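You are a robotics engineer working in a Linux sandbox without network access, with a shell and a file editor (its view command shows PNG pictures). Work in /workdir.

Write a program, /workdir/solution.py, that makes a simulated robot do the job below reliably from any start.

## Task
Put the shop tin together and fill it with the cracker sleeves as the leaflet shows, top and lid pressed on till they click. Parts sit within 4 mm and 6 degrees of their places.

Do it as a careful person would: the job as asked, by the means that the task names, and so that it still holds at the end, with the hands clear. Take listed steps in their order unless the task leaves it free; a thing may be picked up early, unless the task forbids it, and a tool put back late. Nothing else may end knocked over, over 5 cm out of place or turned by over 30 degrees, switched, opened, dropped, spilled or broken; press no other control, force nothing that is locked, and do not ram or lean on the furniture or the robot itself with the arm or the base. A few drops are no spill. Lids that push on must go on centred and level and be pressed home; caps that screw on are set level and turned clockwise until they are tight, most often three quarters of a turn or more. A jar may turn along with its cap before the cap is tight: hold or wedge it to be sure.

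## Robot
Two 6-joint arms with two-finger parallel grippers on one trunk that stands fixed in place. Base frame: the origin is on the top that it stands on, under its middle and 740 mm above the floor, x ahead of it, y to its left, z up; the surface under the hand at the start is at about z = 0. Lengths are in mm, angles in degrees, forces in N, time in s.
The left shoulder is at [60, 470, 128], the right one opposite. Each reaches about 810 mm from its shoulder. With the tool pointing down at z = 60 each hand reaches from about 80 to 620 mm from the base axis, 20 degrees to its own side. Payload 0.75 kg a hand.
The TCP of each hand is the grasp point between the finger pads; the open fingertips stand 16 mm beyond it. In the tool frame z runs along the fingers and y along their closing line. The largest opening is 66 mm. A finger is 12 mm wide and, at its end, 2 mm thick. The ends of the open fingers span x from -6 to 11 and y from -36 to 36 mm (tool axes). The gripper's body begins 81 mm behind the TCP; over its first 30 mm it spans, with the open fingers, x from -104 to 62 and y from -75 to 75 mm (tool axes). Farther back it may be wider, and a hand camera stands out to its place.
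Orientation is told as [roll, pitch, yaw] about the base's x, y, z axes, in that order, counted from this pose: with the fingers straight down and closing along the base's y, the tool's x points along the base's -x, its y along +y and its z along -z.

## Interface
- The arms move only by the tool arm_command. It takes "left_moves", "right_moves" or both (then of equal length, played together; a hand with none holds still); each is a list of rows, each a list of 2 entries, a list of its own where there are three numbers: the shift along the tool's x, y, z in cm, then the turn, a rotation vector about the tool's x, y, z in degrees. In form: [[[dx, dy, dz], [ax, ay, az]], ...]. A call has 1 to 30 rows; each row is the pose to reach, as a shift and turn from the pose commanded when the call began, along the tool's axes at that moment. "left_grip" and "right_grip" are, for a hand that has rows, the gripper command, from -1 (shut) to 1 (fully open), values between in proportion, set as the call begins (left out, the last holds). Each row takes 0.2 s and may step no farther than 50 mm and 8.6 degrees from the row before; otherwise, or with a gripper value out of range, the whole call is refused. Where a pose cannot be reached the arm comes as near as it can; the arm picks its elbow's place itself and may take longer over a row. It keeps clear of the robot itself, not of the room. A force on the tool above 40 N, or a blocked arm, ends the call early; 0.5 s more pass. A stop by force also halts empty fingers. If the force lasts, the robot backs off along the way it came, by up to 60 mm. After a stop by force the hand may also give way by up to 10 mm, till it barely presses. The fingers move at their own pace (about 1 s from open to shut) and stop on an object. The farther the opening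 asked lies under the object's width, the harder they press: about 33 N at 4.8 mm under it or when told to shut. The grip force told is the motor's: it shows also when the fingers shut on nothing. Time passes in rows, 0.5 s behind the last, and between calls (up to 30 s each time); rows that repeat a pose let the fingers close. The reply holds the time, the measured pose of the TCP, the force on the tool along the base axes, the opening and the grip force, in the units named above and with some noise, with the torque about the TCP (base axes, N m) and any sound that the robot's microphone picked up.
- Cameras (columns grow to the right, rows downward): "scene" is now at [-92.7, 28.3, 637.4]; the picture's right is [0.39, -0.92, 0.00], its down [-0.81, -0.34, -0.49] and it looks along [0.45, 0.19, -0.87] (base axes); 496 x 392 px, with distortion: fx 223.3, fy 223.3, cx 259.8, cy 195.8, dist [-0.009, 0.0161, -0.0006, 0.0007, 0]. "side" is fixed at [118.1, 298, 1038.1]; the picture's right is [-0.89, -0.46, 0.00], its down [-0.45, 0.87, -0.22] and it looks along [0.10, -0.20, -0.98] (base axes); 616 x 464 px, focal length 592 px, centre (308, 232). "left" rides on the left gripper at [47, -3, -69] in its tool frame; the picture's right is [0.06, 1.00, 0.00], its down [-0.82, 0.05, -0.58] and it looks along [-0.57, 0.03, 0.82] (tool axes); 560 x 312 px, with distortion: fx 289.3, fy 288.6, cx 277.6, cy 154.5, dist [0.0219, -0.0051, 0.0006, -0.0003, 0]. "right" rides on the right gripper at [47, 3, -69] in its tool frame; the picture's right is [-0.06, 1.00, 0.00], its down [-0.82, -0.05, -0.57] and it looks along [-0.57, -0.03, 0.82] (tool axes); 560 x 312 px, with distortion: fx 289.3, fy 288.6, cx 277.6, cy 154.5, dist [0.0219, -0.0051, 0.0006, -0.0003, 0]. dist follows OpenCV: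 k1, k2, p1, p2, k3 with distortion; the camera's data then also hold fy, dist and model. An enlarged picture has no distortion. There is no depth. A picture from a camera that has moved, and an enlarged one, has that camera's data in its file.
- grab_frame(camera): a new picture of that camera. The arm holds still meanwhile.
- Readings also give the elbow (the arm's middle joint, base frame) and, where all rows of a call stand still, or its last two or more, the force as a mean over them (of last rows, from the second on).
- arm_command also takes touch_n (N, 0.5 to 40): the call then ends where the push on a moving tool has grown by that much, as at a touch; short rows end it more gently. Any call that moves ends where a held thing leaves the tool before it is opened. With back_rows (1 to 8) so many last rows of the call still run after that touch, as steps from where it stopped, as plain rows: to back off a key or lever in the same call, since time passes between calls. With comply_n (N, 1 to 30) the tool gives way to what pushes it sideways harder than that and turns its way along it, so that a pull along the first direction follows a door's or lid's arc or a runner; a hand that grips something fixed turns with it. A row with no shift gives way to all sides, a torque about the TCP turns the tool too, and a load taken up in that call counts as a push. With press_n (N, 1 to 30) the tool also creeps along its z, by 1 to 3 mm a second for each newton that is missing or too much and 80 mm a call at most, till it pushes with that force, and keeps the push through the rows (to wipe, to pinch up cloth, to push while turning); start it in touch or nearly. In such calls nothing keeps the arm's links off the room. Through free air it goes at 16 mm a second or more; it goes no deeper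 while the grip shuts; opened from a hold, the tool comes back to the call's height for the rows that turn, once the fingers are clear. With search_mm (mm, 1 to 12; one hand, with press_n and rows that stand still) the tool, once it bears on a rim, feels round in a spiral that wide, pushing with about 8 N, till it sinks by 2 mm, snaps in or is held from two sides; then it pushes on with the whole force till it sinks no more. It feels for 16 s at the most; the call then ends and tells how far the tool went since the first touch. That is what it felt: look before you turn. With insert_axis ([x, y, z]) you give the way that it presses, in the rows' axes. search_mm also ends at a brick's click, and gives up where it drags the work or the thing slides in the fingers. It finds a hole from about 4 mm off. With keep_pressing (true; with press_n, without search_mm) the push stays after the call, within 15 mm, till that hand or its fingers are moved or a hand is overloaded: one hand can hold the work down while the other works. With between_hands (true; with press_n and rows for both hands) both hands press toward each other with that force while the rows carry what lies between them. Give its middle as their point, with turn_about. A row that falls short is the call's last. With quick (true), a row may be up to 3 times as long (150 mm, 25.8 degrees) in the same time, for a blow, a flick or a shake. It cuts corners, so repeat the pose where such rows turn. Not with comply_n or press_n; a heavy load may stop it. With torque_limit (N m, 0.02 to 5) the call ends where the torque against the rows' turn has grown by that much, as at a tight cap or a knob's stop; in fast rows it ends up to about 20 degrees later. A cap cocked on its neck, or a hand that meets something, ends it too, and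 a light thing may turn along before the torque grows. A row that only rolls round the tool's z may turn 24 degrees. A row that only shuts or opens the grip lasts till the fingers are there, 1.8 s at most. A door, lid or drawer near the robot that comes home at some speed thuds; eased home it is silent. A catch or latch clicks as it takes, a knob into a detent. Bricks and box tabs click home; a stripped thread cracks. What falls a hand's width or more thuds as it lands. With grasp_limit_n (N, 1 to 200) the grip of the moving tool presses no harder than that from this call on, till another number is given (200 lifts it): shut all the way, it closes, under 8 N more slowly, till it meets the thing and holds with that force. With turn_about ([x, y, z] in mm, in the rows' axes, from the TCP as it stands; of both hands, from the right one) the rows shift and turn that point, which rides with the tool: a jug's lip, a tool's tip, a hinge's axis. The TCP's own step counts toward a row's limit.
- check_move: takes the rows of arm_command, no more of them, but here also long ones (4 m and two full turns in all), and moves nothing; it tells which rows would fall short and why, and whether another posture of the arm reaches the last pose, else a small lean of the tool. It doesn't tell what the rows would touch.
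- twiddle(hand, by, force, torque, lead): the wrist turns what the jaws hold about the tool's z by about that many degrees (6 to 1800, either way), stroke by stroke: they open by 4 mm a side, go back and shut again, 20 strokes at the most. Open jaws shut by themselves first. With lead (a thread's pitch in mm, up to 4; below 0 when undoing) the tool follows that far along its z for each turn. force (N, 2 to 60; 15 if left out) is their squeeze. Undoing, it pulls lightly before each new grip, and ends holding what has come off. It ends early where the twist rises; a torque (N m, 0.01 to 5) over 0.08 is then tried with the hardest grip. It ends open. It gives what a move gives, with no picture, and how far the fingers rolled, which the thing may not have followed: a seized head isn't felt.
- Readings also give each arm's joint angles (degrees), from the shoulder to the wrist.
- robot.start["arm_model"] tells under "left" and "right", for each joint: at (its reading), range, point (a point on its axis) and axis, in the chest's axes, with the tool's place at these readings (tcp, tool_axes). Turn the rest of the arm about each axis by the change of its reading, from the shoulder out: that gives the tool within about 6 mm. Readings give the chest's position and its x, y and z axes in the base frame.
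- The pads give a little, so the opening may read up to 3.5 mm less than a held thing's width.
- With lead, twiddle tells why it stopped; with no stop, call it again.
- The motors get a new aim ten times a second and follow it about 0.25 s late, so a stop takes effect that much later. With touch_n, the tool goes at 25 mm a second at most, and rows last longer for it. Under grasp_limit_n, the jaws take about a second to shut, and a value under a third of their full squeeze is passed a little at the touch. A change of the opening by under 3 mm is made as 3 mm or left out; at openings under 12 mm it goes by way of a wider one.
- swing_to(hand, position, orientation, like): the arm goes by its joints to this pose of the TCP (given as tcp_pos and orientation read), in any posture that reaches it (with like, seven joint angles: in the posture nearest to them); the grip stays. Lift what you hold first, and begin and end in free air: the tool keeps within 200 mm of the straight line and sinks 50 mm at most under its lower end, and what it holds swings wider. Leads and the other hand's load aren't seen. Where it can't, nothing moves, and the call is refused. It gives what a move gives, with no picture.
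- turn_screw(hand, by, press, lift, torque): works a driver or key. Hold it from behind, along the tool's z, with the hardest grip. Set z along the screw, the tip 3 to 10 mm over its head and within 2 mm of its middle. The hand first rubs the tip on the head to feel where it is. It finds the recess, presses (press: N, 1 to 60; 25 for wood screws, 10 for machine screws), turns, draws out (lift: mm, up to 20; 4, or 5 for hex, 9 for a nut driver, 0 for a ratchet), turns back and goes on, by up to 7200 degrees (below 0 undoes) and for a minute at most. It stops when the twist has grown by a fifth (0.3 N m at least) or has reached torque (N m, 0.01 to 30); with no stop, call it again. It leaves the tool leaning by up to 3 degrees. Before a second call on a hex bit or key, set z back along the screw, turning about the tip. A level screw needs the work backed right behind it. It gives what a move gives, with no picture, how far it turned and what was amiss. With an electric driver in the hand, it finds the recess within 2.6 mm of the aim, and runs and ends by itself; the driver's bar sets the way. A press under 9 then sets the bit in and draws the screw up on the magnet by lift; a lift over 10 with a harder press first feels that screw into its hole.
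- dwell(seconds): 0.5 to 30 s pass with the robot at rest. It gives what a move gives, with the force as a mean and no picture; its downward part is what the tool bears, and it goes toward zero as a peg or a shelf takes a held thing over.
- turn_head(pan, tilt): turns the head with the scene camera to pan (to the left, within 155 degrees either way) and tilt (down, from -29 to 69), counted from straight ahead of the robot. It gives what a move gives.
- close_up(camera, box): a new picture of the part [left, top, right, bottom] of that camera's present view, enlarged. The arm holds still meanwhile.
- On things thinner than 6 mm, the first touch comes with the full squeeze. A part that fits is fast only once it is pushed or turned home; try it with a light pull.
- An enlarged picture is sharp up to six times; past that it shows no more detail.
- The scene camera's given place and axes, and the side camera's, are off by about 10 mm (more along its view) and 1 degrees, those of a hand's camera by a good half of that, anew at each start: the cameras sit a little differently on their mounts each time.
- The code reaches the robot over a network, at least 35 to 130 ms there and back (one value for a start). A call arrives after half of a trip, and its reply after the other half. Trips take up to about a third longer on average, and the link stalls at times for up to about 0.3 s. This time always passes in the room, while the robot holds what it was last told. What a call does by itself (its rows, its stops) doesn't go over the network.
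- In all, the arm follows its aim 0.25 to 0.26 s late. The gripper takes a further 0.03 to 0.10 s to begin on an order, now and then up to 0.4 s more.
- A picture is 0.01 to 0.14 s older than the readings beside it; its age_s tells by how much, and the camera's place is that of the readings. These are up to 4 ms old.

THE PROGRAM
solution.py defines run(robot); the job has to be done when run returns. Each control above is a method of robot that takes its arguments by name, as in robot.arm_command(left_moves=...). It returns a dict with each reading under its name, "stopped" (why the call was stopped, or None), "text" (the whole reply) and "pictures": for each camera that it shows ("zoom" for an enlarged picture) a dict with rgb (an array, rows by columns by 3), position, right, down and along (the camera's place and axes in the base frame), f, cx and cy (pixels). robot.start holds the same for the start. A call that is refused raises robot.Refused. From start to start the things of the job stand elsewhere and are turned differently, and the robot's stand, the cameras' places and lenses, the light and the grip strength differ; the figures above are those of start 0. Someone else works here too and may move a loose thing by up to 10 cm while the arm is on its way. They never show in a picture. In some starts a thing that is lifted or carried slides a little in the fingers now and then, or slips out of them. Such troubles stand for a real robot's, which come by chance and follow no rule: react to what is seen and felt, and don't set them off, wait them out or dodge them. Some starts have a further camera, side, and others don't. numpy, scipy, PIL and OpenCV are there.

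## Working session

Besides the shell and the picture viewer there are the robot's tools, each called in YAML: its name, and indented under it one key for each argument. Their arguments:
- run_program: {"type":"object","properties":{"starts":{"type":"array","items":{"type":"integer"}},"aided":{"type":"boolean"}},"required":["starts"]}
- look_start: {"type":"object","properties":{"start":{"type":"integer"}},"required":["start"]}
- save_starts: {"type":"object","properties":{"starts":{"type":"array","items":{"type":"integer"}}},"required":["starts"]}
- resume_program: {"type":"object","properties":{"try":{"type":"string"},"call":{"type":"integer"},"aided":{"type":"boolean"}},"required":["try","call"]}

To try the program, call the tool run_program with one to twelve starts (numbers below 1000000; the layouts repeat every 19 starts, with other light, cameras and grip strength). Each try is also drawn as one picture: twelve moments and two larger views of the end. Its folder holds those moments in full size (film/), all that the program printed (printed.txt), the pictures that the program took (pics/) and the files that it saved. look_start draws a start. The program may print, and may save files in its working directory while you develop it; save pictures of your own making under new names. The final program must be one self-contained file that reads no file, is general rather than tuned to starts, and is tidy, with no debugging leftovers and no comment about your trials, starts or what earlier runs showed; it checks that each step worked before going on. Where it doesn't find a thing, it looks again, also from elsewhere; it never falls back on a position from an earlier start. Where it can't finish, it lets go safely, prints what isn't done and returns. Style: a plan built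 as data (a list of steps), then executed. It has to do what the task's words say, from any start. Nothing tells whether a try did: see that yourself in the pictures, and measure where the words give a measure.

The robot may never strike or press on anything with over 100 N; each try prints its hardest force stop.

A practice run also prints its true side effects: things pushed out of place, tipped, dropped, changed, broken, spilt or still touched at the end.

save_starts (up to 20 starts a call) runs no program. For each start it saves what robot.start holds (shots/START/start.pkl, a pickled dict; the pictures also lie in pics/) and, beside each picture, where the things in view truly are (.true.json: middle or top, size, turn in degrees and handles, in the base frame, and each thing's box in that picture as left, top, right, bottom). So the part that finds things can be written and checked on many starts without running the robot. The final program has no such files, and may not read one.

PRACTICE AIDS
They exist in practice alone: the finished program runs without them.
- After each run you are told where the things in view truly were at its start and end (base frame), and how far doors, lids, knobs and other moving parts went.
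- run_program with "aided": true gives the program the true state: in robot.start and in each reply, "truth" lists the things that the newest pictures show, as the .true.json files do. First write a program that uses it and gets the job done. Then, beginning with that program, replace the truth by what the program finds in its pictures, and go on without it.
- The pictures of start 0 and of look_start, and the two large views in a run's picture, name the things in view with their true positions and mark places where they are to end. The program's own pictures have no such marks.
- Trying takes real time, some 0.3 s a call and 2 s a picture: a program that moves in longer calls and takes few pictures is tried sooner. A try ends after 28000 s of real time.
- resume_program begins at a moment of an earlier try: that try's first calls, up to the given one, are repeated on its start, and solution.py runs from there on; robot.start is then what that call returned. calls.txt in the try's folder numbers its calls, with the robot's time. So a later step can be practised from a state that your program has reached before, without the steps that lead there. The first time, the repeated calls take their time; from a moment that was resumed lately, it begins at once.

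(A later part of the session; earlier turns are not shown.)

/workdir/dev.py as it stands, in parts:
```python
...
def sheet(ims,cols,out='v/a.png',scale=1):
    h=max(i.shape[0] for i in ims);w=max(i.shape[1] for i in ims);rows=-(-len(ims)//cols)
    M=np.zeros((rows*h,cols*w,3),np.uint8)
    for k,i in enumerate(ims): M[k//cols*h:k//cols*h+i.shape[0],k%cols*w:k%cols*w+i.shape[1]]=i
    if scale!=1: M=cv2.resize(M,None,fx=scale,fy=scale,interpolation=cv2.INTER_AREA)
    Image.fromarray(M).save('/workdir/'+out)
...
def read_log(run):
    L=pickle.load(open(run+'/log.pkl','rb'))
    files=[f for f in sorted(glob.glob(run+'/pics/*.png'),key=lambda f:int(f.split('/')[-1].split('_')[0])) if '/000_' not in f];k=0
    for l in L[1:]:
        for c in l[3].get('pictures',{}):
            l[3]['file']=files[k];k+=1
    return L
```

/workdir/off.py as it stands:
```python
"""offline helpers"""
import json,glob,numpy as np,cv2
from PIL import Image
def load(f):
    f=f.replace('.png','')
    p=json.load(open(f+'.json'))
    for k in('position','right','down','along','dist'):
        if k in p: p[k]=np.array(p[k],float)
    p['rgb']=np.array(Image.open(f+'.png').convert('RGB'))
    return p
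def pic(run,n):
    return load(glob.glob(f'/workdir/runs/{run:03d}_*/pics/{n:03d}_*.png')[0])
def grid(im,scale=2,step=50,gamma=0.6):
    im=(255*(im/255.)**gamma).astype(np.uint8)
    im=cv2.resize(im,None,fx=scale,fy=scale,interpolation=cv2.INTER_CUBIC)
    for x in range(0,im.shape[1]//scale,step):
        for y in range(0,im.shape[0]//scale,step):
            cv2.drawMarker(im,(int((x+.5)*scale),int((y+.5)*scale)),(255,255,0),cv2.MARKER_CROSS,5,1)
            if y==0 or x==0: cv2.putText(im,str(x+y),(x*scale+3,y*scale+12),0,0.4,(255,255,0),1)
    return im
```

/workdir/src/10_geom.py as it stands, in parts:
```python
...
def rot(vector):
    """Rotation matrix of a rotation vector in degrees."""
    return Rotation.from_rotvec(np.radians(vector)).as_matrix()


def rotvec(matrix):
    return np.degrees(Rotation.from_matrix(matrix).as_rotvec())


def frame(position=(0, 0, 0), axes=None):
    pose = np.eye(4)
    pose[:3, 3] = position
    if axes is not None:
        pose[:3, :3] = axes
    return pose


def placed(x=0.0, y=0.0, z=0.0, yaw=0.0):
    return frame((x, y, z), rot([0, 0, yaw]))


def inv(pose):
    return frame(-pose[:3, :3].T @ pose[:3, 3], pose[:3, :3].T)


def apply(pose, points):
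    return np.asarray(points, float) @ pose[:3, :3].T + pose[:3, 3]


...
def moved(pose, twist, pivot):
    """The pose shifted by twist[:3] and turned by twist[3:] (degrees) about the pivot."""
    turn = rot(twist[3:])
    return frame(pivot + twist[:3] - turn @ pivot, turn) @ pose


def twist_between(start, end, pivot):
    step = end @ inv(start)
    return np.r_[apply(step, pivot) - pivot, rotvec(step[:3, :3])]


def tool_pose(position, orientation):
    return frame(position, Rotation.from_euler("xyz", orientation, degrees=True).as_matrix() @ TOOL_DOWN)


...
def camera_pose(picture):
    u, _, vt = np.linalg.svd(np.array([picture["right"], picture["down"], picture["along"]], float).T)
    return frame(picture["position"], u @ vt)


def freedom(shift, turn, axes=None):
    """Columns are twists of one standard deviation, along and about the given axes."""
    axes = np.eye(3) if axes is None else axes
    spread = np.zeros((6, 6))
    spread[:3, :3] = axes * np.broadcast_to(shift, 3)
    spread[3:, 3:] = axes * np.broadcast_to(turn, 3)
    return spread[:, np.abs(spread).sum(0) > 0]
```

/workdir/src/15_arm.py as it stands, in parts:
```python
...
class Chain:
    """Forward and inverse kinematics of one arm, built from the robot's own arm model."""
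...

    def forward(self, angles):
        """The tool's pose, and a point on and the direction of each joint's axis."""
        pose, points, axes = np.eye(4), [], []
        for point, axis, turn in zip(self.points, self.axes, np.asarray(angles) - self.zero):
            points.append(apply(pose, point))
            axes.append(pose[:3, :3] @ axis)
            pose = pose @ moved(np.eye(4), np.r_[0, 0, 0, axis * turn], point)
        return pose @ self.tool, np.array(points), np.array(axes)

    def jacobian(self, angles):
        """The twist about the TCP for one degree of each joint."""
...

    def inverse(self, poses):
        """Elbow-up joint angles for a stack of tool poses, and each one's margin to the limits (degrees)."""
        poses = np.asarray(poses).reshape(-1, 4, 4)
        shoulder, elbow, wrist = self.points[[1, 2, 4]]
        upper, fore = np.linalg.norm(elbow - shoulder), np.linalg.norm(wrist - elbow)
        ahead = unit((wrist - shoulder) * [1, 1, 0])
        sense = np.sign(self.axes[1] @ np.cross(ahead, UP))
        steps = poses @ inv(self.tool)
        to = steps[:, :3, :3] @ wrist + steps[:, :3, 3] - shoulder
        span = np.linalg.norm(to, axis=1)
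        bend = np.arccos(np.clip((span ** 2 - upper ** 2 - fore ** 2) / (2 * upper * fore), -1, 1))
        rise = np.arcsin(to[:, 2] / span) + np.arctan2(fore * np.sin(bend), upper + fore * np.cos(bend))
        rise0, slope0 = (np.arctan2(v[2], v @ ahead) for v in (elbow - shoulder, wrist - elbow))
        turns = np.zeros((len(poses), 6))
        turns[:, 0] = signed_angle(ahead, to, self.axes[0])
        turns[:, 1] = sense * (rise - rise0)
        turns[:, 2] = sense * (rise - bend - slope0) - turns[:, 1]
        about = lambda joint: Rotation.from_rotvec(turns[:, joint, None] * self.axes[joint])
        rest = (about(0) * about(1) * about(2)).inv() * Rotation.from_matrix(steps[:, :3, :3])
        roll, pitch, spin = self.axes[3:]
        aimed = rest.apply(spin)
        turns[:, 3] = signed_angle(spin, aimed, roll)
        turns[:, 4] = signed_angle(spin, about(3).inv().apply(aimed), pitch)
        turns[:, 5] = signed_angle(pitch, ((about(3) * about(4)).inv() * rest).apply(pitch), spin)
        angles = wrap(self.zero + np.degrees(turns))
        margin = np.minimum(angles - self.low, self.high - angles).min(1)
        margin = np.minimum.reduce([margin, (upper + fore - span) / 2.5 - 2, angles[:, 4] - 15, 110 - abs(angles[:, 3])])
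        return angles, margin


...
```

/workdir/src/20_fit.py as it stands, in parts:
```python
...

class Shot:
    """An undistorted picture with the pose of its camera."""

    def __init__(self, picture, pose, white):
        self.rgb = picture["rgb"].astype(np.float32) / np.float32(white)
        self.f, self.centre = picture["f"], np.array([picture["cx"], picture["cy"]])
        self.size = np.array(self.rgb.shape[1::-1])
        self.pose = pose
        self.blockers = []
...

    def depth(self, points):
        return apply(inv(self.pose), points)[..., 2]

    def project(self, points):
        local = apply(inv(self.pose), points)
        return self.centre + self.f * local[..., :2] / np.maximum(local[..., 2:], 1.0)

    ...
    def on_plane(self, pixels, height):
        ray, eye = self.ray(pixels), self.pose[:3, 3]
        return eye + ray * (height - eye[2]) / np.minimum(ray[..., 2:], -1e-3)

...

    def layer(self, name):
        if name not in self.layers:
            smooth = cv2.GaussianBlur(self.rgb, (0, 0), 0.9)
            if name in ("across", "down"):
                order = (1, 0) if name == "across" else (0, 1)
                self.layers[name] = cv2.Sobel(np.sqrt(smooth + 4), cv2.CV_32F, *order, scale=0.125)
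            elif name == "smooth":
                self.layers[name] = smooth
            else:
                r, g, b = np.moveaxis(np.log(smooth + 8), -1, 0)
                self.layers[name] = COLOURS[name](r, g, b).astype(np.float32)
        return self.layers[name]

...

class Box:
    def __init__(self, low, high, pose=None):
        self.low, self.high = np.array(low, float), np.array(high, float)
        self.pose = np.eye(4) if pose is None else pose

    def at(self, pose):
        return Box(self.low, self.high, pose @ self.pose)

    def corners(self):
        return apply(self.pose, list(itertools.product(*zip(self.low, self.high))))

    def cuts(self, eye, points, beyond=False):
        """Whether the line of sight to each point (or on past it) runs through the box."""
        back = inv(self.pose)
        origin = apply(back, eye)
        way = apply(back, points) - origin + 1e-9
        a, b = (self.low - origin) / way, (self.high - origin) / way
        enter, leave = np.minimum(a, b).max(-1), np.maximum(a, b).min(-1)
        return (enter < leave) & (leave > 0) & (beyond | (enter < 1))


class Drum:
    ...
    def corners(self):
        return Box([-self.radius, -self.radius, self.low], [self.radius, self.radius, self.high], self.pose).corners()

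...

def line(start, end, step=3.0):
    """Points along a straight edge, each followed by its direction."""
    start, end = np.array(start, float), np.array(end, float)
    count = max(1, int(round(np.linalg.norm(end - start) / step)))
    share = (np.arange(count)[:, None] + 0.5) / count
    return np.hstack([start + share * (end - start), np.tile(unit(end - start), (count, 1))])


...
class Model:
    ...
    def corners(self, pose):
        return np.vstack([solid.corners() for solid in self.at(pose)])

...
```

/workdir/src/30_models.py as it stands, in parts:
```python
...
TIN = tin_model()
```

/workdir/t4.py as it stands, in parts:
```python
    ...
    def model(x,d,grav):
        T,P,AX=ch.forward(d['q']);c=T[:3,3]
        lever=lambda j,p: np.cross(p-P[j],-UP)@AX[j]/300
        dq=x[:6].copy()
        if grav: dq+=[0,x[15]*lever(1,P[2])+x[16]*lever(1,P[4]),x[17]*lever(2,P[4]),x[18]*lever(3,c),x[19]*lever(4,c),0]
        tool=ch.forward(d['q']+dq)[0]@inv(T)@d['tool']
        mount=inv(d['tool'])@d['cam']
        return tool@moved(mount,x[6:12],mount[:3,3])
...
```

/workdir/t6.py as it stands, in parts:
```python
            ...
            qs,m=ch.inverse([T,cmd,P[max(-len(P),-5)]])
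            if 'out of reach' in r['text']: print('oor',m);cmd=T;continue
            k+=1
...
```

View /workdir/v/a.png

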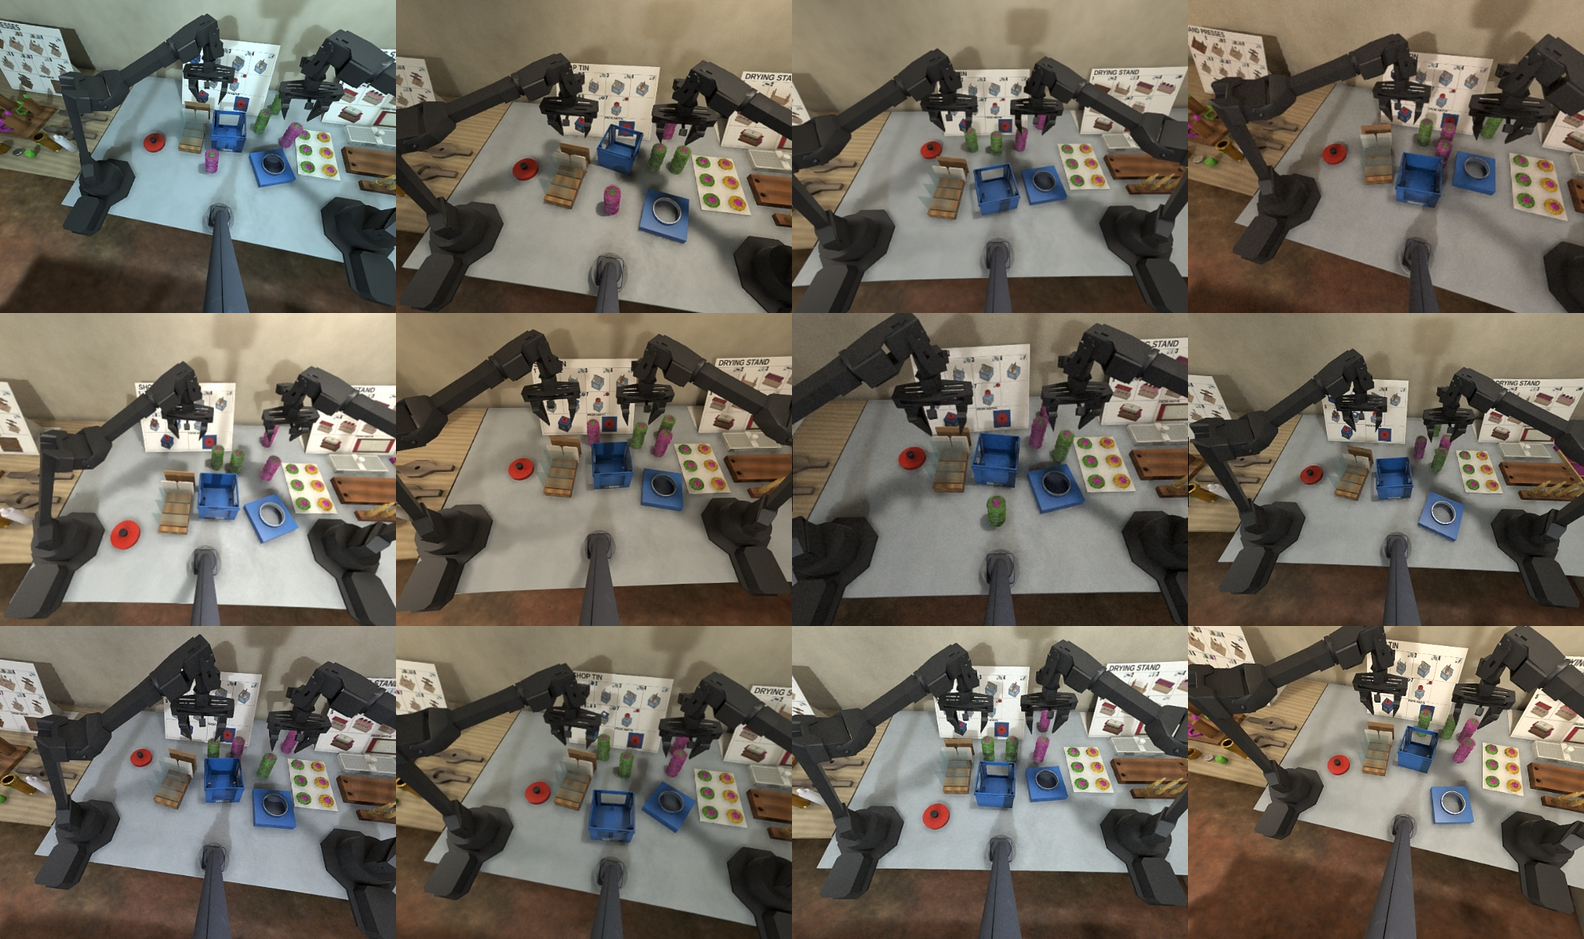

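```bash
cd /workdir; python - <<'E'
from dev import *
ims=[(255*(pic(3,n)['rgb']/255.)**.7).astype(np.uint8) for n in (10,11,12,13)]
print([i.shape for i in ims],[pic(3,n)['f'] for n in (10,11,12,13)])
sheet(ims,2)
E
ls runs/002_start0/pics runs/003_start0/pics runs/004_start0/pics | tr '\n' ' ' | sed 's/[0-9]*_[a-z]*.json//g'
```

```text
[(388, 496, 3), (388, 496, 3), (388, 496, 3), (388, 496, 3)] [1216.2, 993.1, 1217.7, 1541.2]
runs/002_start0/pics:  000_left.png  000_right.png  000_scene.png  000_side.png  004_scene.png  runs/003_start0/pics:  000_left.png  000_right.png  000_scene.png  000_side.png  004_scene.png  005_zoom.png  006_zoom.png  007_zoom.png  008_zoom.png  009_zoom.png  010_zoom.png  011_zoom.png  012_zoom.png  013_zoom.png  014_side.png  015_zoom.png  016_zoom.png  runs/004_start0/pics:  000_left.png  000_right.png  000_scene.png  000_side.png  004_left.png  005_zoom.png  006_zoom.png  007_zoom.png  008_zoom.png  009_zoom.png  010_zoom.png  011_zoom.png  014_left.png  015_zoom.png  016_zoom.png  017_zoom.png  018_zoom.png  019_zoom.png  020_zoom.png  021_zoom.png  024_left.png  025_zoom.png  026_zoom.png  027_zoom.png  028_zoom.png 
```

View /workdir/v/a.png

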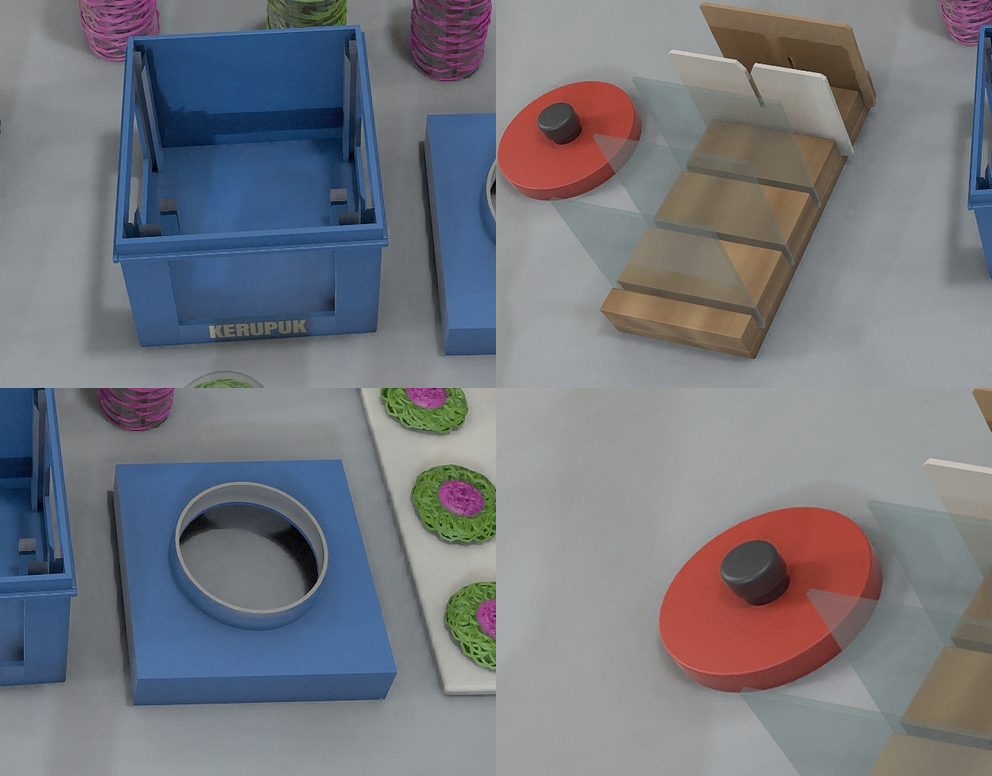

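```bash
cd /workdir; head -42 runs/006_start0/printed.txt | cut -c1-90; python - <<'E'
from dev import *
L=read_log('runs/006_start0');s=L[0][3]
m=s['arm_model']['left'];print(m['range'],m['at']);print(s['arm_model']['right']['range'])
print(L[2][3]['text'][:900]);print(L[2][3].keys())
p=load('start0/pics/000_scene');sh=Shot(p,camera_pose(p),[1,1,1]);print(sh.on_plane([[288,275],[271,280],[305,280],[288,262]],0),sh.on_plane([[275,391],[315,391]],250))
E
```

```text
settle [-2.    3.8   0.5   0.4  -0.17  0.2 ]
   [-1.7   3.4   0.9   0.3  -0.17 -0.  ]
   [-1.7   3.1   1.3   0.2  -0.26  0.05]
   [-1.5   2.9   1.6   0.2  -0.26  0.05]
   [-1.4   2.7   1.7   0.2  -0.35  0.1 ]
   [-1.4   2.6   1.8   0.1  -0.35  0.1 ]
target [0, 0, 0]
   [-0.4  -0.4  -0.4  -0.    0.26  0.05]
   [ 0.3 -0.2 -0.3  0.1  0.   0.1]
   [ 0.5 -0.2 -0.1  0.1  0.   0.1]
   [ 0.   -1.3   0.3  -0.3  -0.09 -0.45]
target [2, 0, 0]
   [-0.4  -0.4  -0.4  -0.1  -0.26 -0.15]
   [-0.9   0.9  -1.1   0.3   0.09  0.15]
   [ 0.3   1.5  -0.3   0.1   0.17  0.1 ]
   [ 1.2   0.2   0.4  -0.    0.09  0.15]
target [2, -1, 0]
   [-0.1   0.5   0.8  -0.1   0.09  0.05]
   [ 0.8 -0.8 -0.1 -0.1 -0.   0.1]
   [ 0.9  -0.9  -0.1  -0.1  -0.09  0.15]
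   [ 0.3  -1.2  -0.3  -0.1  -0.17 -0.2 ]
target [1, -1, 0]
   [ 1.   -0.9  -1.4  -0.   -0.09 -0.25]
   [ 0.2  -0.5  -1.7   0.2   0.09 -0.25]
   [-0.4   0.7  -2.2   0.6   0.52  0.2 ]
   [ 0.6  -0.3  -1.8   0.2   0.26  0.35]
target [1, 1, -10]
   [-0.8  -1.8  -1.6   0.1   0.17 -0.2 ]
   [ 0.9   0.2   0.4  -0.1   0.09 -0.15]
   [ 0.1   0.4   0.1   0.2  -0.35 -0.2 ]
   [-0.1   0.4   0.2   0.2  -0.17  0.2 ]
down
   [-0.6   0.9  -0.5   0.3   0.17  0.4 ]
   [0.   0.5  0.6  0.3  0.09 0.45]
   [-0.1   0.3   0.6   0.3   0.09  0.45]
   [-0.4   0.7   0.3   0.2   0.09  0.35]
   [-0.2   0.9   1.4   0.   -0.17  0.4 ]
   [-0.9   1.4   2.1  -0.1  -0.17  0.4 ]
   [-0.9   1.2   4.5  -0.4  -0.35  0.4 ]
   [-1.6   1.7   5.4  -0.5  -0.43  0.35]
   [-1.5   1.5   9.6  -0.9  -0.77  0.26]
[[-175.0, 175.0], [-104.0, 70.0], [0.0, 0.0], [2.0, 178.0], [-175.0, 175.0], [-105.0, 126.0], [-175.0, 175.0]] [49.81, 4.84, 0.0, 80.59, 0.01, 95.37, 49.72]
[[-175.0, 175.0], [-104.0, 70.0], [0.0, 0.0], [2.0, 178.0], [-175.0, 175.0], [-105.0, 126.0], [-175.0, 175.0]]
clock: 6.2
left_tcp_pos: [298.0, 63.8, 290.5]
left_orientation: [0.2, -29.6, -89.9]
left_force: [-6.0, 8.6, -5.5]
left_torque: [0.28, 0.12, -0.07]
left_opening: 66.0
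left_grip_force: 0.0
left_joint angles: [52.4, 6.3, 0.0, 75.2, 17.9, 75.0, -38.6]
left_elbow: [116.1, 397.0, 420.0]
right_tcp_pos: [233.3, -444.5, 299.9]
right_orientation: [0.7, -0.2, -0.2]
right_force: [6.0, 1.4, 4.0]
right_torque: [-0.05, -0.23, -0.06]
right_opening: 66.0
right_grip_force: 0.1
right_joint angles: [7.6, -32.9, 0.0, 105.9, 0.7, 106.7, 7.9]
right_elbow: [-52.0, -484.9, 412.0]
left joints allow a turn about the tool's z of: [130.0, -210.0]
chest position: [0.1, 0.2, 128.0]
chest axes: [[1.0, 0.0, 0.0], [0.0, 1.0, 0.0], [0.0, 0.0, 1.0]]
head pan, tilt: [22.8, 60.8]
dict_keys(['stopped', 'text', 'clock', 'left_tcp_pos', 'left_orientation', 'left_force', 'left_torque', 'left_opening', 'left_grip_force', 'left_joint angles', 'left_elbow', 'right_tcp_pos', 'right_orientation', 'right_force', 'right_torque', 'right_opening', 'right_grip_force', 'right_joint angles', 'right_elbow', "left joints allow a turn about the tool's z of", 'chest position', 'chest axes', 'head pan, tilt', 'pictures'])
[[ 36.78286705  -0.79554485   0.        ]
 [  6.80151024  37.26896237   0.        ]
 [ 42.34693472 -47.3894863    0.        ]
 [ 69.75023972  10.72053481   0.        ]] [[-160.78185063  -22.30244607  250.        ]
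 [-140.10346774  -71.55244355  250.        ]]
```

```bash
cd /workdir; python - <<'E'
import re
s=open('src/10_geom.py').read()
s=s.replace('''def frame(position=(0, 0, 0), axes=None):
    pose = np.eye(4)
    pose[:3, 3] = position
    if axes is not None:
        pose[:3, :3] = axes
    return pose
''','''def frame(position=(0, 0, 0), axes=np.eye(3)):
    """A pose, or a stack of poses, as homogeneous matrices."""
    pose = np.zeros(np.broadcast_shapes(np.shape(position)[:-1], np.shape(axes)[:-2]) + (4, 4))
    pose[..., :3, :3], pose[..., :3, 3], pose[..., 3, 3] = axes, position, 1
    return pose
''')
s=s.replace('''def freedom(shift, turn, axes=None):
    """Columns are twists of one standard deviation, along and about the given axes."""
    axes = np.eye(3) if axes is None else axes
''','''def between(start, end, millimetres, degrees):
    """Poses along the straight way from the start (left out) to the end, no farther apart than given."""
    twist = twist_between(start, end, start[:3, 3])
    count = int(max(np.linalg.norm(twist[:3]) / millimetres, np.linalg.norm(twist[3:]) / degrees)) + 1
    return np.array([moved(start, twist * (k + 1) / count, start[:3, 3]) for k in range(count)])


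def freedom(shift, turn, axes=np.eye(3)):
    """Columns are twists of one standard deviation, along and about the given axes."""
''')
open('src/10_geom.py','w').write(s)
s=open('src/15_arm.py').read()
a=s.index('    def forward');b=s.index('    def inverse')
s=s[:a]+'''    def forward(self, angles):
        """The tool's pose and the places of the joints, for one set of joint angles or a stack of them."""
        pose, places = np.eye(4), []
        for point, axis, turn in zip(self.points, self.axes, np.moveaxis(angles - self.zero, -1, 0)):
            axes = rot(np.multiply.outer(turn, axis))
            pose = pose @ frame(point - axes @ point, axes)
            places.append(pose[..., :3, :3] @ point + pose[..., :3, 3])
        return pose @ self.tool, places

'''+s[b:]
open('src/15_arm.py','w').write(s)
s=open('src/20_fit.py').read()
a=s.index('class Box');b=s.index('def line(')
open('src/20_fit.py','w').write(s[:a]+s[b:])
E
cat > src/12_solids.py <<'E'
# ---------------------------------------------------------------- solids, for clearance and lines of sight


class Box:
    def __init__(self, low, high, pose=np.eye(4)):
        self.low, self.high = np.array(low, float), np.array(high, float)
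        self.pose, self.back = pose, inv(pose)
        self.corners = apply(pose, list(itertools.product(*zip(low, high))))

    def at(self, pose):
        return Box(self.low, self.high, pose @ self.pose)

    def distance(self, points):
        local = apply(self.back, points)
        return outside(np.maximum(self.low - local, local - self.high))

    def span(self, origin, way):
        """Where lines, in the solid's own axes, enter and leave it."""
        a, b = (self.low - origin) / way, (self.high - origin) / way
        return np.minimum(a, b).max(-1), np.maximum(a, b).min(-1)

    def cuts(self, eye, points, beyond=False):
        """Whether the line of sight to each point (or on past it) runs through the solid."""
        origin = apply(self.back, eye)
        enter, leave = self.span(origin, apply(self.back, points) - origin + 1e-9)
        return (enter < leave) & (leave > 0) & (beyond | (enter < 1))


class Drum(Box):
    """A cylinder about the z axis of its pose."""

    def __init__(self, radius, bottom, top, pose=np.eye(4)):
        super().__init__([-radius, -radius, bottom], [radius, radius, top], pose)
        self.radius = radius

    def at(self, pose):
        return Drum(self.radius, self.low[2], self.high[2], pose @ self.pose)

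    def distance(self, points):
        x, y, z = apply(self.back, points).T
        return outside(np.c_[np.hypot(x, y) - self.radius, np.maximum(self.low[2] - z, z - self.high[2])])

    def span(self, origin, way):
        enter, leave = super().span(origin, way)
        square = (way[..., :2] ** 2).sum(-1)
        middle = -(way[..., :2] @ origin[:2]) / square
        half = np.sqrt(np.maximum(middle ** 2 - (origin[:2] @ origin[:2] - self.radius ** 2) / square, 0))
        return np.maximum(enter, middle - half), np.minimum(leave, middle + half)


class Balls:
    """A body made of spheres, each given as x, y, z and radius."""

    def __init__(self, *parts):
        self.balls = np.vstack(parts)
        self.centres, self.radii = self.balls[:, :3], self.balls[:, 3]
        self.corners = np.vstack([self.centres + sign * self.radii[:, None] for sign in (-1, 1)])

    def distance(self, points):
        return (cdist(points, self.centres) - self.radii).min(1)

    def cuts(self, eye, points, beyond=False):
        way, to = points - eye, self.centres - eye
        length = np.linalg.norm(way, axis=-1, keepdims=True)
        along = way @ to.T / length
        hit = (to ** 2).sum(1) - along ** 2 < self.radii ** 2
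        return (hit & (along > 0) & (beyond | (along < length)) & ((to ** 2).sum(1) > (self.radii + 12) ** 2)).any(-1)

    def clearance(self, solids, enough=40.0):
        """The narrowest gap to any of the solids."""
        gap = enough
        for solid in solids:
            low, high = solid.corners.min(0), solid.corners.max(0)
            near = np.maximum(low - self.centres, self.centres - high).max(1) < self.radii + max(gap, 0)
            if near.any():
                gap = min(gap, (solid.distance(self.centres[near]) - self.radii[near]).min())
        return gap


def outside(gaps):
    return np.linalg.norm(np.maximum(gaps, 0), axis=-1) + np.minimum(gaps.max(-1), 0)


def bar(start, end, radius):
    """A row of spheres between two points, or between two stacks of points."""
    count = int(np.linalg.norm(np.subtract(end, start), axis=-1).max() / radius) + 2
    centres = np.linspace(start, end, count).reshape(-1, 3)
    return np.c_[centres, np.full(len(centres), radius)]


def balls_at(poses, balls):
    """The spheres as they lie in one pose, or in all of a stack of poses."""
    poses = np.reshape(poses, (-1, 4, 4))
    centres = balls[:, :3] @ np.swapaxes(poses[:, :3, :3], 1, 2) + poses[:, None, :3, 3]
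    return np.c_[centres.reshape(-1, 3), np.tile(balls[:, 3], len(poses))]


def cut_by(solids, eye, points, beyond=False):
    hit = np.zeros(np.shape(points)[:-1], bool)
    for solid in solids:
        hit |= solid.cuts(eye, points, beyond)
    return hit

E
cat > src/00_head.py <<'E'
import collections
import functools
import itertools

import cv2
import numpy as np
from scipy.optimize import least_squares
from scipy.spatial.distance import cdist
from scipy.spatial.transform import Rotation


E
sed -i 's/solid.corners()/solid.corners/' src/20_fit.py; cat shots/0/pics/000_scene.true.json | python -c "
import json,sys
for t in json.load(sys.stdin)['things'] if False else []: pass" 2>/dev/null; python - <<'E'
import json,pickle
d=json.load(open('/workdir/shots/0/pics/000_scene.true.json'));print(type(d), (d if isinstance(d,list) else list(d.values())[0])[-3:])
L=pickle.load(open('/workdir/runs/005_start0/log.pkl','rb'))
print([ (t['name'],t['centre'],t['size'],t['yaw'],t['tilt']) for t in L[0][3]['truth']][-8:])
for l in L:
    if l[1]=='close_up': print(l[2],l[3].keys(),l[3]['pictures']['zoom'].keys());break
print(L[0][3]['pictures']['left'])
E
```

```text
Traceback (most recent call last):
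  File "<stdin>", line 2, in <module>
TypeError: 'float' object is not subscriptable
```

```bash
cd /workdir; python - <<'E'
import json,pickle
d=json.load(open('/workdir/shots/0/pics/000_scene.true.json'));print(d.keys())
L=pickle.load(open('/workdir/runs/005_start0/log.pkl','rb'))
print([ (t['name'],t['centre'],t['size'],t['yaw'],t['tilt']) for t in L[0][3]['truth']][-7:])
for l in L:
    if l[1]=='close_up': print(l[2],l[3].keys(),l[3]['pictures']['zoom'].keys());break
print(L[0][3]['pictures']['left'])
E
tail -20 lst.py | head -14
```

```text
dict_keys(['time_s', 'things'])
[('pink cracker sleeve', [451.0, -89.0, 63.0], [50.0, 50.0, 126.0], -82.0, 0), ('blue tin top', [303.0, -140.0, 26.0], [144.0, 144.0, 51.0], 1.0, 0), ('red tin lid', [355.0, 440.0, 20.0], [99.0, 99.0, 40.0], -2.0, 0), ('slotted block', [301.0, 283.0, 17.0], [100.0, 216.0, 34.0], -102.0, 0), ('small green cracker', [356.0, -285.0, 14.0], [55.0, 55.0, 12.0], -20.0, 0), ('small green cracker', [271.0, -285.0, 14.0], [55.0, 55.0, 12.0], -90.0, 0), ('small green cracker', [441.0, -285.0, 14.0], [55.0, 55.0, 12.0], 50.0, 0)]
{'camera': 'scene', 'box': [212, 164, 279, 238]} dict_keys(['stopped', 'text', '5.24 times; it has an f, cx and cy of its own', 'truth', 'pictures']) dict_keys(['position', 'right', 'down', 'along', 'f', 'cx', 'cy', 'age_s'])
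{'position': array([258.4, 176.1, 316.3]), 'right': array([-0.0573,  0.9983,  0.0112]), 'down': array([0.821 , 0.0407, 0.5694]), 'along': array([ 0.568 ,  0.0418, -0.8219]), 'f': 289.3, 'cx': 277.6, 'cy': 154.5, 'fy': 288.6, 'dist': array([ 0.0219, -0.0051,  0.0006, -0.0003,  0.    ]), 'model': 'radial', 'age_s': 0.049}
import json,pickle,sys
for s in range(19):
    st=pickle.load(open(f'shots/{s}/start.pkl','rb'))
    th={}
    for c in st['pictures']:
        try: d=json.load(open(f'shots/{s}/pics/000_{c}.true.json'))
        except: continue
        for t in d['things']:
            th[(t['name'],tuple(t['centre']))]=t
    print('==',s,list(st['pictures']),st['left_tcp_pos'],st['right_tcp_pos'],st['head pan, tilt'],st['chest position'], st['pictures']['scene']['position'],st['pictures']['scene']['f'],st['pictures']['scene']['rgb'].shape,st['pictures']['left']['f'],st['pictures']['left']['rgb'].shape)
    for k,t in th.items():
        print('   ',t['name'],t['centre'],t['size'],t['yaw'],t['tilt'],{a:b for a,b in t.items() if a not in('name','centre','size','yaw','tilt','box','foot_top_z')} or '')
```

```bash
cd /workdir; cat > src/40_rig.py <<'E'
# ---------------------------------------------------------------- the robot


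class Trouble(Exception):
    """A step did not go as it should."""


def require(condition, complaint):
    if not condition:
        raise Trouble(complaint)


FULL_OPENING = 66.0
FURNITURE = [Box([-2000, -2000, -100], [2000, 2000, 0]), Drum(55, 0, 45, placed(25)),
             Balls(bar([25, 0, 0], [-161, 0, 600], 38), [[-110, 0, 640, 80]])]


@functools.lru_cache(maxsize=None)
def gripper(opening):
    """Spheres that fill the fingers, the rail, the cameras and the wrist, in the tool's axes."""
    parts, height = [], 1.6
    while height < 80:
        radius = max(0.75 + 0.225 * height, 1.6)
        half = 6 + 0.3 * height - radius
        for y in (-opening / 2 - radius, opening / 2 + radius):
            parts.append(bar([-half, y, 16 - height], [half, y, 16 - height], radius))
        height += 1.3 * radius
    parts += [bar([x, -60, -86], [x, 60, -86], 18) for x in (-16, 16)]
    parts += [bar([-40, y, -115], [-82, y, -115], 26) for y in (-8, 8)]
    return np.vstack(parts + [[[54, 0, -80, 17]], bar([0, 0, -125], [0, 0, -200], 38)])


class Camera:
    """A camera, with the errors of its mount as far as they are known."""

    def __init__(self, robot, name, doubt):
        self.robot, self.name = robot, name
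        self.lens = robot.start["pictures"][name]
        self.size = np.array(self.lens["rgb"].shape[1::-1])
        self.doubt, self.error = np.array(doubt, float), np.zeros(len(doubt))
        self.told = camera_pose(self.lens)
        self.white = np.ones(3)

    def corrected(self, told, error):
        return moved(told, error, told[:3, 3])

    def outlook(self, pose=None):
        """What the whole view takes in, from the camera's present pose or from another."""
        return View(self.lens, self.corrected(self.told, self.error) if pose is None else pose)

    def shoot(self, points=None, blockers=()):
        """A new picture, enlarged to show the points."""
        low, high = np.zeros(2), self.size
        if points is not None:
            pixels = np.clip(self.outlook().project(points), 0, self.size)
            half = np.maximum(np.ptp(pixels, axis=0) / 2 + 6, self.size / 12)
            half = np.minimum(half, self.size / 2)
            middle = np.clip((pixels.min(0) + pixels.max(0)) / 2, half, self.size - half)
            low, high = middle - half, middle + half
        picture = self.robot.close_up(camera=self.name, box=[int(v) for v in (*low, *high)])["pictures"]["zoom"]
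        self.told = camera_pose(picture)
        return Shot(picture, self.corrected(self.told, self.error), self.white, blockers)


class Hand(Camera):
    """An arm with its gripper and camera. Its error is the camera mount's, followed by the joints' offsets."""

    def __init__(self, robot, side):
        super().__init__(robot, side, [6, 6, 7, 0.6, 0.6, 0.6, 1.5, 1, 1, 2.5, 2, 3])
        start = robot.start
        self.chain = Chain(start["arm_model"][side], frame(start["chest position"], np.array(start["chest axes"]).T))
        self.command = tool_pose(start[side + "_tcp_pos"], start[side + "_orientation"])
        self.mount = inv(self.command) @ self.told
        self.lead = np.array([[-0.15, -1.2, -0.55, -0.4, -0.3, -0.4], [0.15, 0.6, 0.55, 0.4, 0.3, 0.4]])
        self.rest = self.chain.inverse(tool_pose(self.chain.points[1] * [1, 0.94, 0] + [170, 0, 300], [0, 0, 0]))[0][0]
        self.load, self.held = None, None
        self.note(start)

    def note(self, reply):
        self.reading = tool_pose(reply[self.name + "_tcp_pos"], reply[self.name + "_orientation"])
        self.told = self.reading @ self.mount
        self.opening = reply[self.name + "_opening"]
        self.force = np.array(reply[self.name + "_force"])

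    @property
    def angles(self):
        return self.chain.inverse(self.reading)[0][0] + self.error[6:]

    @property
    def pose(self):
        return self.chain.forward(self.angles)[0]

    def true_mount(self, error):
        return moved(self.mount, error[:6], self.mount[:3, 3])

    def corrected(self, told, error):
        angles = self.chain.inverse(told @ inv(self.mount))[0][0]
        return self.chain.forward(angles + error[6:])[0] @ self.true_mount(error)

    def reach(self, poses):
        """Joint angles for the poses, and how far inside the arm's limits they lie."""
        return self.chain.inverse(poses, self.error[6:])

    def body(self, angles=None, opening=None, load=True):
        """The arm, and what it holds, at one set of joint angles or at all of a stack."""
        tools, places = self.chain.forward(self.angles if angles is None else angles)
        parts = [balls_at(tools, gripper(round(self.opening if opening is None else opening))),
                 bar(places[2], places[4], 42), bar((places[1] + places[2]) / 2, places[2], 48)]
        if load and self.load:
            parts.append(balls_at(tools @ self.held, self.load.model.skin))
        return Balls(*parts)

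    def send(self, poses, **options):
        """Commands the poses, one per row. Returns the last reply."""
        for first in range(0, len(poses), 20):
            steps = inv(self.command) @ np.array(poses[first:first + 20])
            rows = [[(step[:3, 3] / 10).tolist(), rotvec(step[:3, :3]).tolist()] for step in steps]
            reply = self.robot.arm_command(**{self.name + "_moves": rows}, **options)
            self.note(reply)
            self.command = self.command @ steps[-1]
            if reply["stopped"] or "out of reach" in reply["text"]:
                self.command = self.reading
                raise Trouble(f"the {self.name} arm was stopped: {reply['stopped'] or 'out of reach'}")
        return reply

    def follow(self, goals, free=True):
        """Takes the joints through the goals, leading each by its friction, and learns that lead."""
        goals = np.reshape(goals, (-1, 6)) - self.error[6:]
        start = place = self.angles - self.error[6:]
        lead, way, poses = self.chain.inverse(self.command)[0][0] - place, np.zeros(6), [self.command]
        for goal in goals:
            moves = abs(goal - place) > 0.04
            way, place = np.where(moves, np.sign(goal - place), way), np.where(moves, goal, place)
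            lead = np.where(way > 0, self.lead[1], np.where(way < 0, self.lead[0], lead))
            poses += list(between(poses[-1], self.chain.forward(place + lead)[0], 40, 6.5))
        self.send(poses[1:] + poses[-1:] * 3)
        short = place - (self.angles - self.error[6:])
        if free or np.linalg.norm(self.reading[:3, 3] - self.chain.forward(place)[0][:3, 3]) < 2.5:
            far = abs(place - start) > 3
            for edge, sign in zip(self.lead, (-1, 1)):
                edge += np.clip(short, -0.5, 0.5) * np.where(way == sign, 0.8, 0.4 * far)
            self.lead.sort(axis=0)

    def glide(self, pose, step=20.0, free=True):
        """Moves the tool in a straight line. Returns by how much it falls short."""
        angles, margin = self.reach(between(self.pose, pose, step, step / 5))
        require(margin.min() > 0 and abs(angles - self.angles).max() < 120, f"out of the {self.name} arm's reach")
        self.follow(angles, free)
        return pose[:3, 3] - self.pose[:3, 3]

    def settle(self, pose, tolerance=0.7, point=(0, 0, 0)):
        """Corrects until a point that rides with the tool is where it should be."""
        for _ in range(6):
            miss = twist_between(self.pose, pose, apply(pose, point))
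            if np.linalg.norm(miss[:3]) < tolerance and np.linalg.norm(miss[3:]) < tolerance / 2:
                return
            self.glide(pose)

    def grip(self, opening, force=200.0):
        """Sets the jaws while the arm stands still."""
        value = float(np.clip(2 * opening / FULL_OPENING - 1, -1, 1))
        self.send([self.command] * 4, grasp_limit_n=force, **{self.name + "_grip": value})

    def route(self, goal, solids, margin):
        """The legs, straight in the joints, of a way to the goal that keeps clear of the solids."""
        start = self.angles
        margin = min(margin, *(0.75 * self.body(end).clearance(solids) - 0.5 for end in (start, goal)))
        clear = lambda a, b: self.body(self.leg(a, b, 12)).clearance(solids) >= margin
        if clear(start, goal):
            return [goal]
        rng = np.random.default_rng(0)
        stops = start + rng.uniform(-0.1, 1.1, (600, 1)) * (goal - start) + rng.normal(size=(600, 6)) * 16
        stops = stops[self.reach(self.chain.forward(stops)[0])[1] > 3]
        stops = stops[(abs(stops - self.reach(self.chain.forward(stops)[0])[0]) < 1).all(1)]
        length = np.linalg.norm(stops - start, axis=1) + np.linalg.norm(stops - goal, axis=1)
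        out, back = [], []
        for stop in stops[np.argsort(length)]:
            if self.body(stop).clearance(solids) > margin + 5:
                leaves, arrives = clear(start, stop), clear(stop, goal)
                if leaves and arrives:
                    return [stop, goal]
                out += [stop] * int(leaves)
                back += [stop] * int(arrives)
        for first, second in itertools.product(out[:12], back[:12]):
            if clear(first, second):
                return [first, second, goal]
        raise Trouble(f"no free way for the {self.name} arm")

    def leg(self, start, end, step):
        """Joint angles along a straight leg, with about the given step of the tool between them."""
        tools = self.chain.forward(np.linspace(start, end, 9))[0]
        sweep = np.linalg.norm(np.diff(tools[:, :3, 3], axis=0), axis=1).max()
        turn = np.linalg.norm(rotvec(np.swapaxes(tools[:-1, :3, :3], 1, 2) @ tools[1:, :3, :3]), axis=1).max()
        return np.linspace(start, end, int(8 * max(sweep, 6 * turn) / step) + 2)[1:]

    def travel(self, goal, solids, margin=22.0):
        for stop in self.route(goal, solids, margin):
            self.follow(self.leg(self.angles, stop, 34))

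    def viewpoints(self, target, distances, elevations):
        """Joint angles, in no order, at which the camera looks at the target."""
        rng = np.random.default_rng(0)
        azimuth, elevation, roll, distance = rng.uniform(*zip((-180, 180), elevations, (-100, 100), distances),
                                                         (4000, 4)).T
        axes = Rotation.from_euler("ZXZ", np.c_[azimuth, -90 - elevation, roll], degrees=True).as_matrix()
        cameras = frame(target - distance[:, None] * axes[:, :, 2], axes)
        angles, margin = self.reach(cameras @ inv(self.true_mount(self.error)))
        return angles[(margin > 7) & (abs(angles[:, 3]) < 75)]
E
python - <<'E'
s=open('/workdir/src/15_arm.py').read()
s=s.replace('''    def inverse(self, poses):
        """Elbow-up joint angles for a stack of tool poses, and each one's margin to the limits (degrees)."""''','''    def inverse(self, poses, offsets=0.0):
        """Elbow-up joint angles for a stack of tool poses, and each one's margin to the limits (degrees)."""''')
a=s.index('        margin = np.minimum(angles - self.low');b=s.index('        return angles, margin')
s=s[:a]+'''        read = angles - offsets
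        margin = np.minimum.reduce([np.minimum(read - self.low, self.high - read).min(1), read[:, 2] - 17,
                                    read[:, 4] - 15, 110 - abs(read[:, 3]), upper + fore - span])
'''+s[b:]
open('/workdir/src/15_arm.py','w').write(s)
s=open('/workdir/src/20_fit.py').read()
a=s.index('class Shot');b=s.index('    def depth')
s=s[:a]+'''class View:
    """A pinhole camera in its pose, and the solids that stand in its way."""

    def __init__(self, picture, pose, blockers=()):
        self.f, self.centre = picture["f"], np.array([picture["cx"], picture["cy"]])
        self.size = np.array(picture["rgb"].shape[1::-1])
        self.pose, self.blockers = pose, list(blockers)

'''+s[b:]
s=s.replace('''    def layer(self, name):''','''
class Shot(View):
    """An undistorted picture, balanced so that the table is grey."""

    def __init__(self, picture, pose, white, blockers=()):
        super().__init__(picture, pose, blockers)
        self.rgb = picture["rgb"].astype(np.float32) / np.float32(white)
        self.layers = {}

    def layer(self, name):''')
open('/workdir/src/20_fit.py','w').write(s)
E
python - <<'E'
import sys;sys.path.insert(0,'/workdir')
import os;os.chdir('/workdir')
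from dev import *
s=pickle.load(open('shots/0/start.pkl','rb'))
class R: start=s
h=Hand(R,'left');np.set_printoptions(suppress=True,precision=1)
print(h.angles,h.rest,len(gripper(66)),h.chain.points)
# elbow reading versus stretch
for q3 in (10,13,15,17,20,25):
    q=h.angles.copy();q[2]=q3;T,P=h.chain.forward(q);print(q3,605.9-np.linalg.norm(P[4]-P[1]),h.chain.inverse(T))
v=h.viewpoints(np.array([300,0,60.]),(200,300),(30,70));print(len(v))
t=time.time();print(h.route(h.rest,FURNITURE+TIN.at(placed(300,40)),20),time.time()-t)
E
```

```text
[49.8  4.9 80.5  0.  95.4 49.7] [  9.4 -33.2 106.1   0.  107.1   9.4] 136 [[ 60.2 470.2  80. ]
 [ 60.2 470.2 128. ]
 [114.8 405.5 421.9]
 [243.5 253.2 437.9]
 [307.7 177.  445.8]
 [306.7 178.1 341.1]]
10 0.10650755469941942 (array([[49.8,  3.7, 12.5,  0. , 94.2, 49.7]]), array([-4.5]))
13 0.14399864249992333 (array([[49.8,  4.9, 13. ,  0. , 95.4, 49.7]]), array([-4.]))
15 0.39962592926519847 (array([[49.8,  4.9, 15. ,  0. , 95.4, 49.7]]), array([-2.]))
17 0.8396771268029397 (array([[49.8,  4.9, 17. ,  0. , 95.4, 49.7]]), array([-0.]))
20 1.8452400962205502 (array([[49.8,  4.9, 20. ,  0. , 95.4, 49.7]]), array([1.8]))
25 4.440597464383927 (array([[49.8,  4.9, 25. ,  0. , 95.4, 49.7]]), array([4.4]))
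1002
[array([  9.4, -33.2, 106.1,   0. , 107.1,   9.4])] 0.013965368270874023
```

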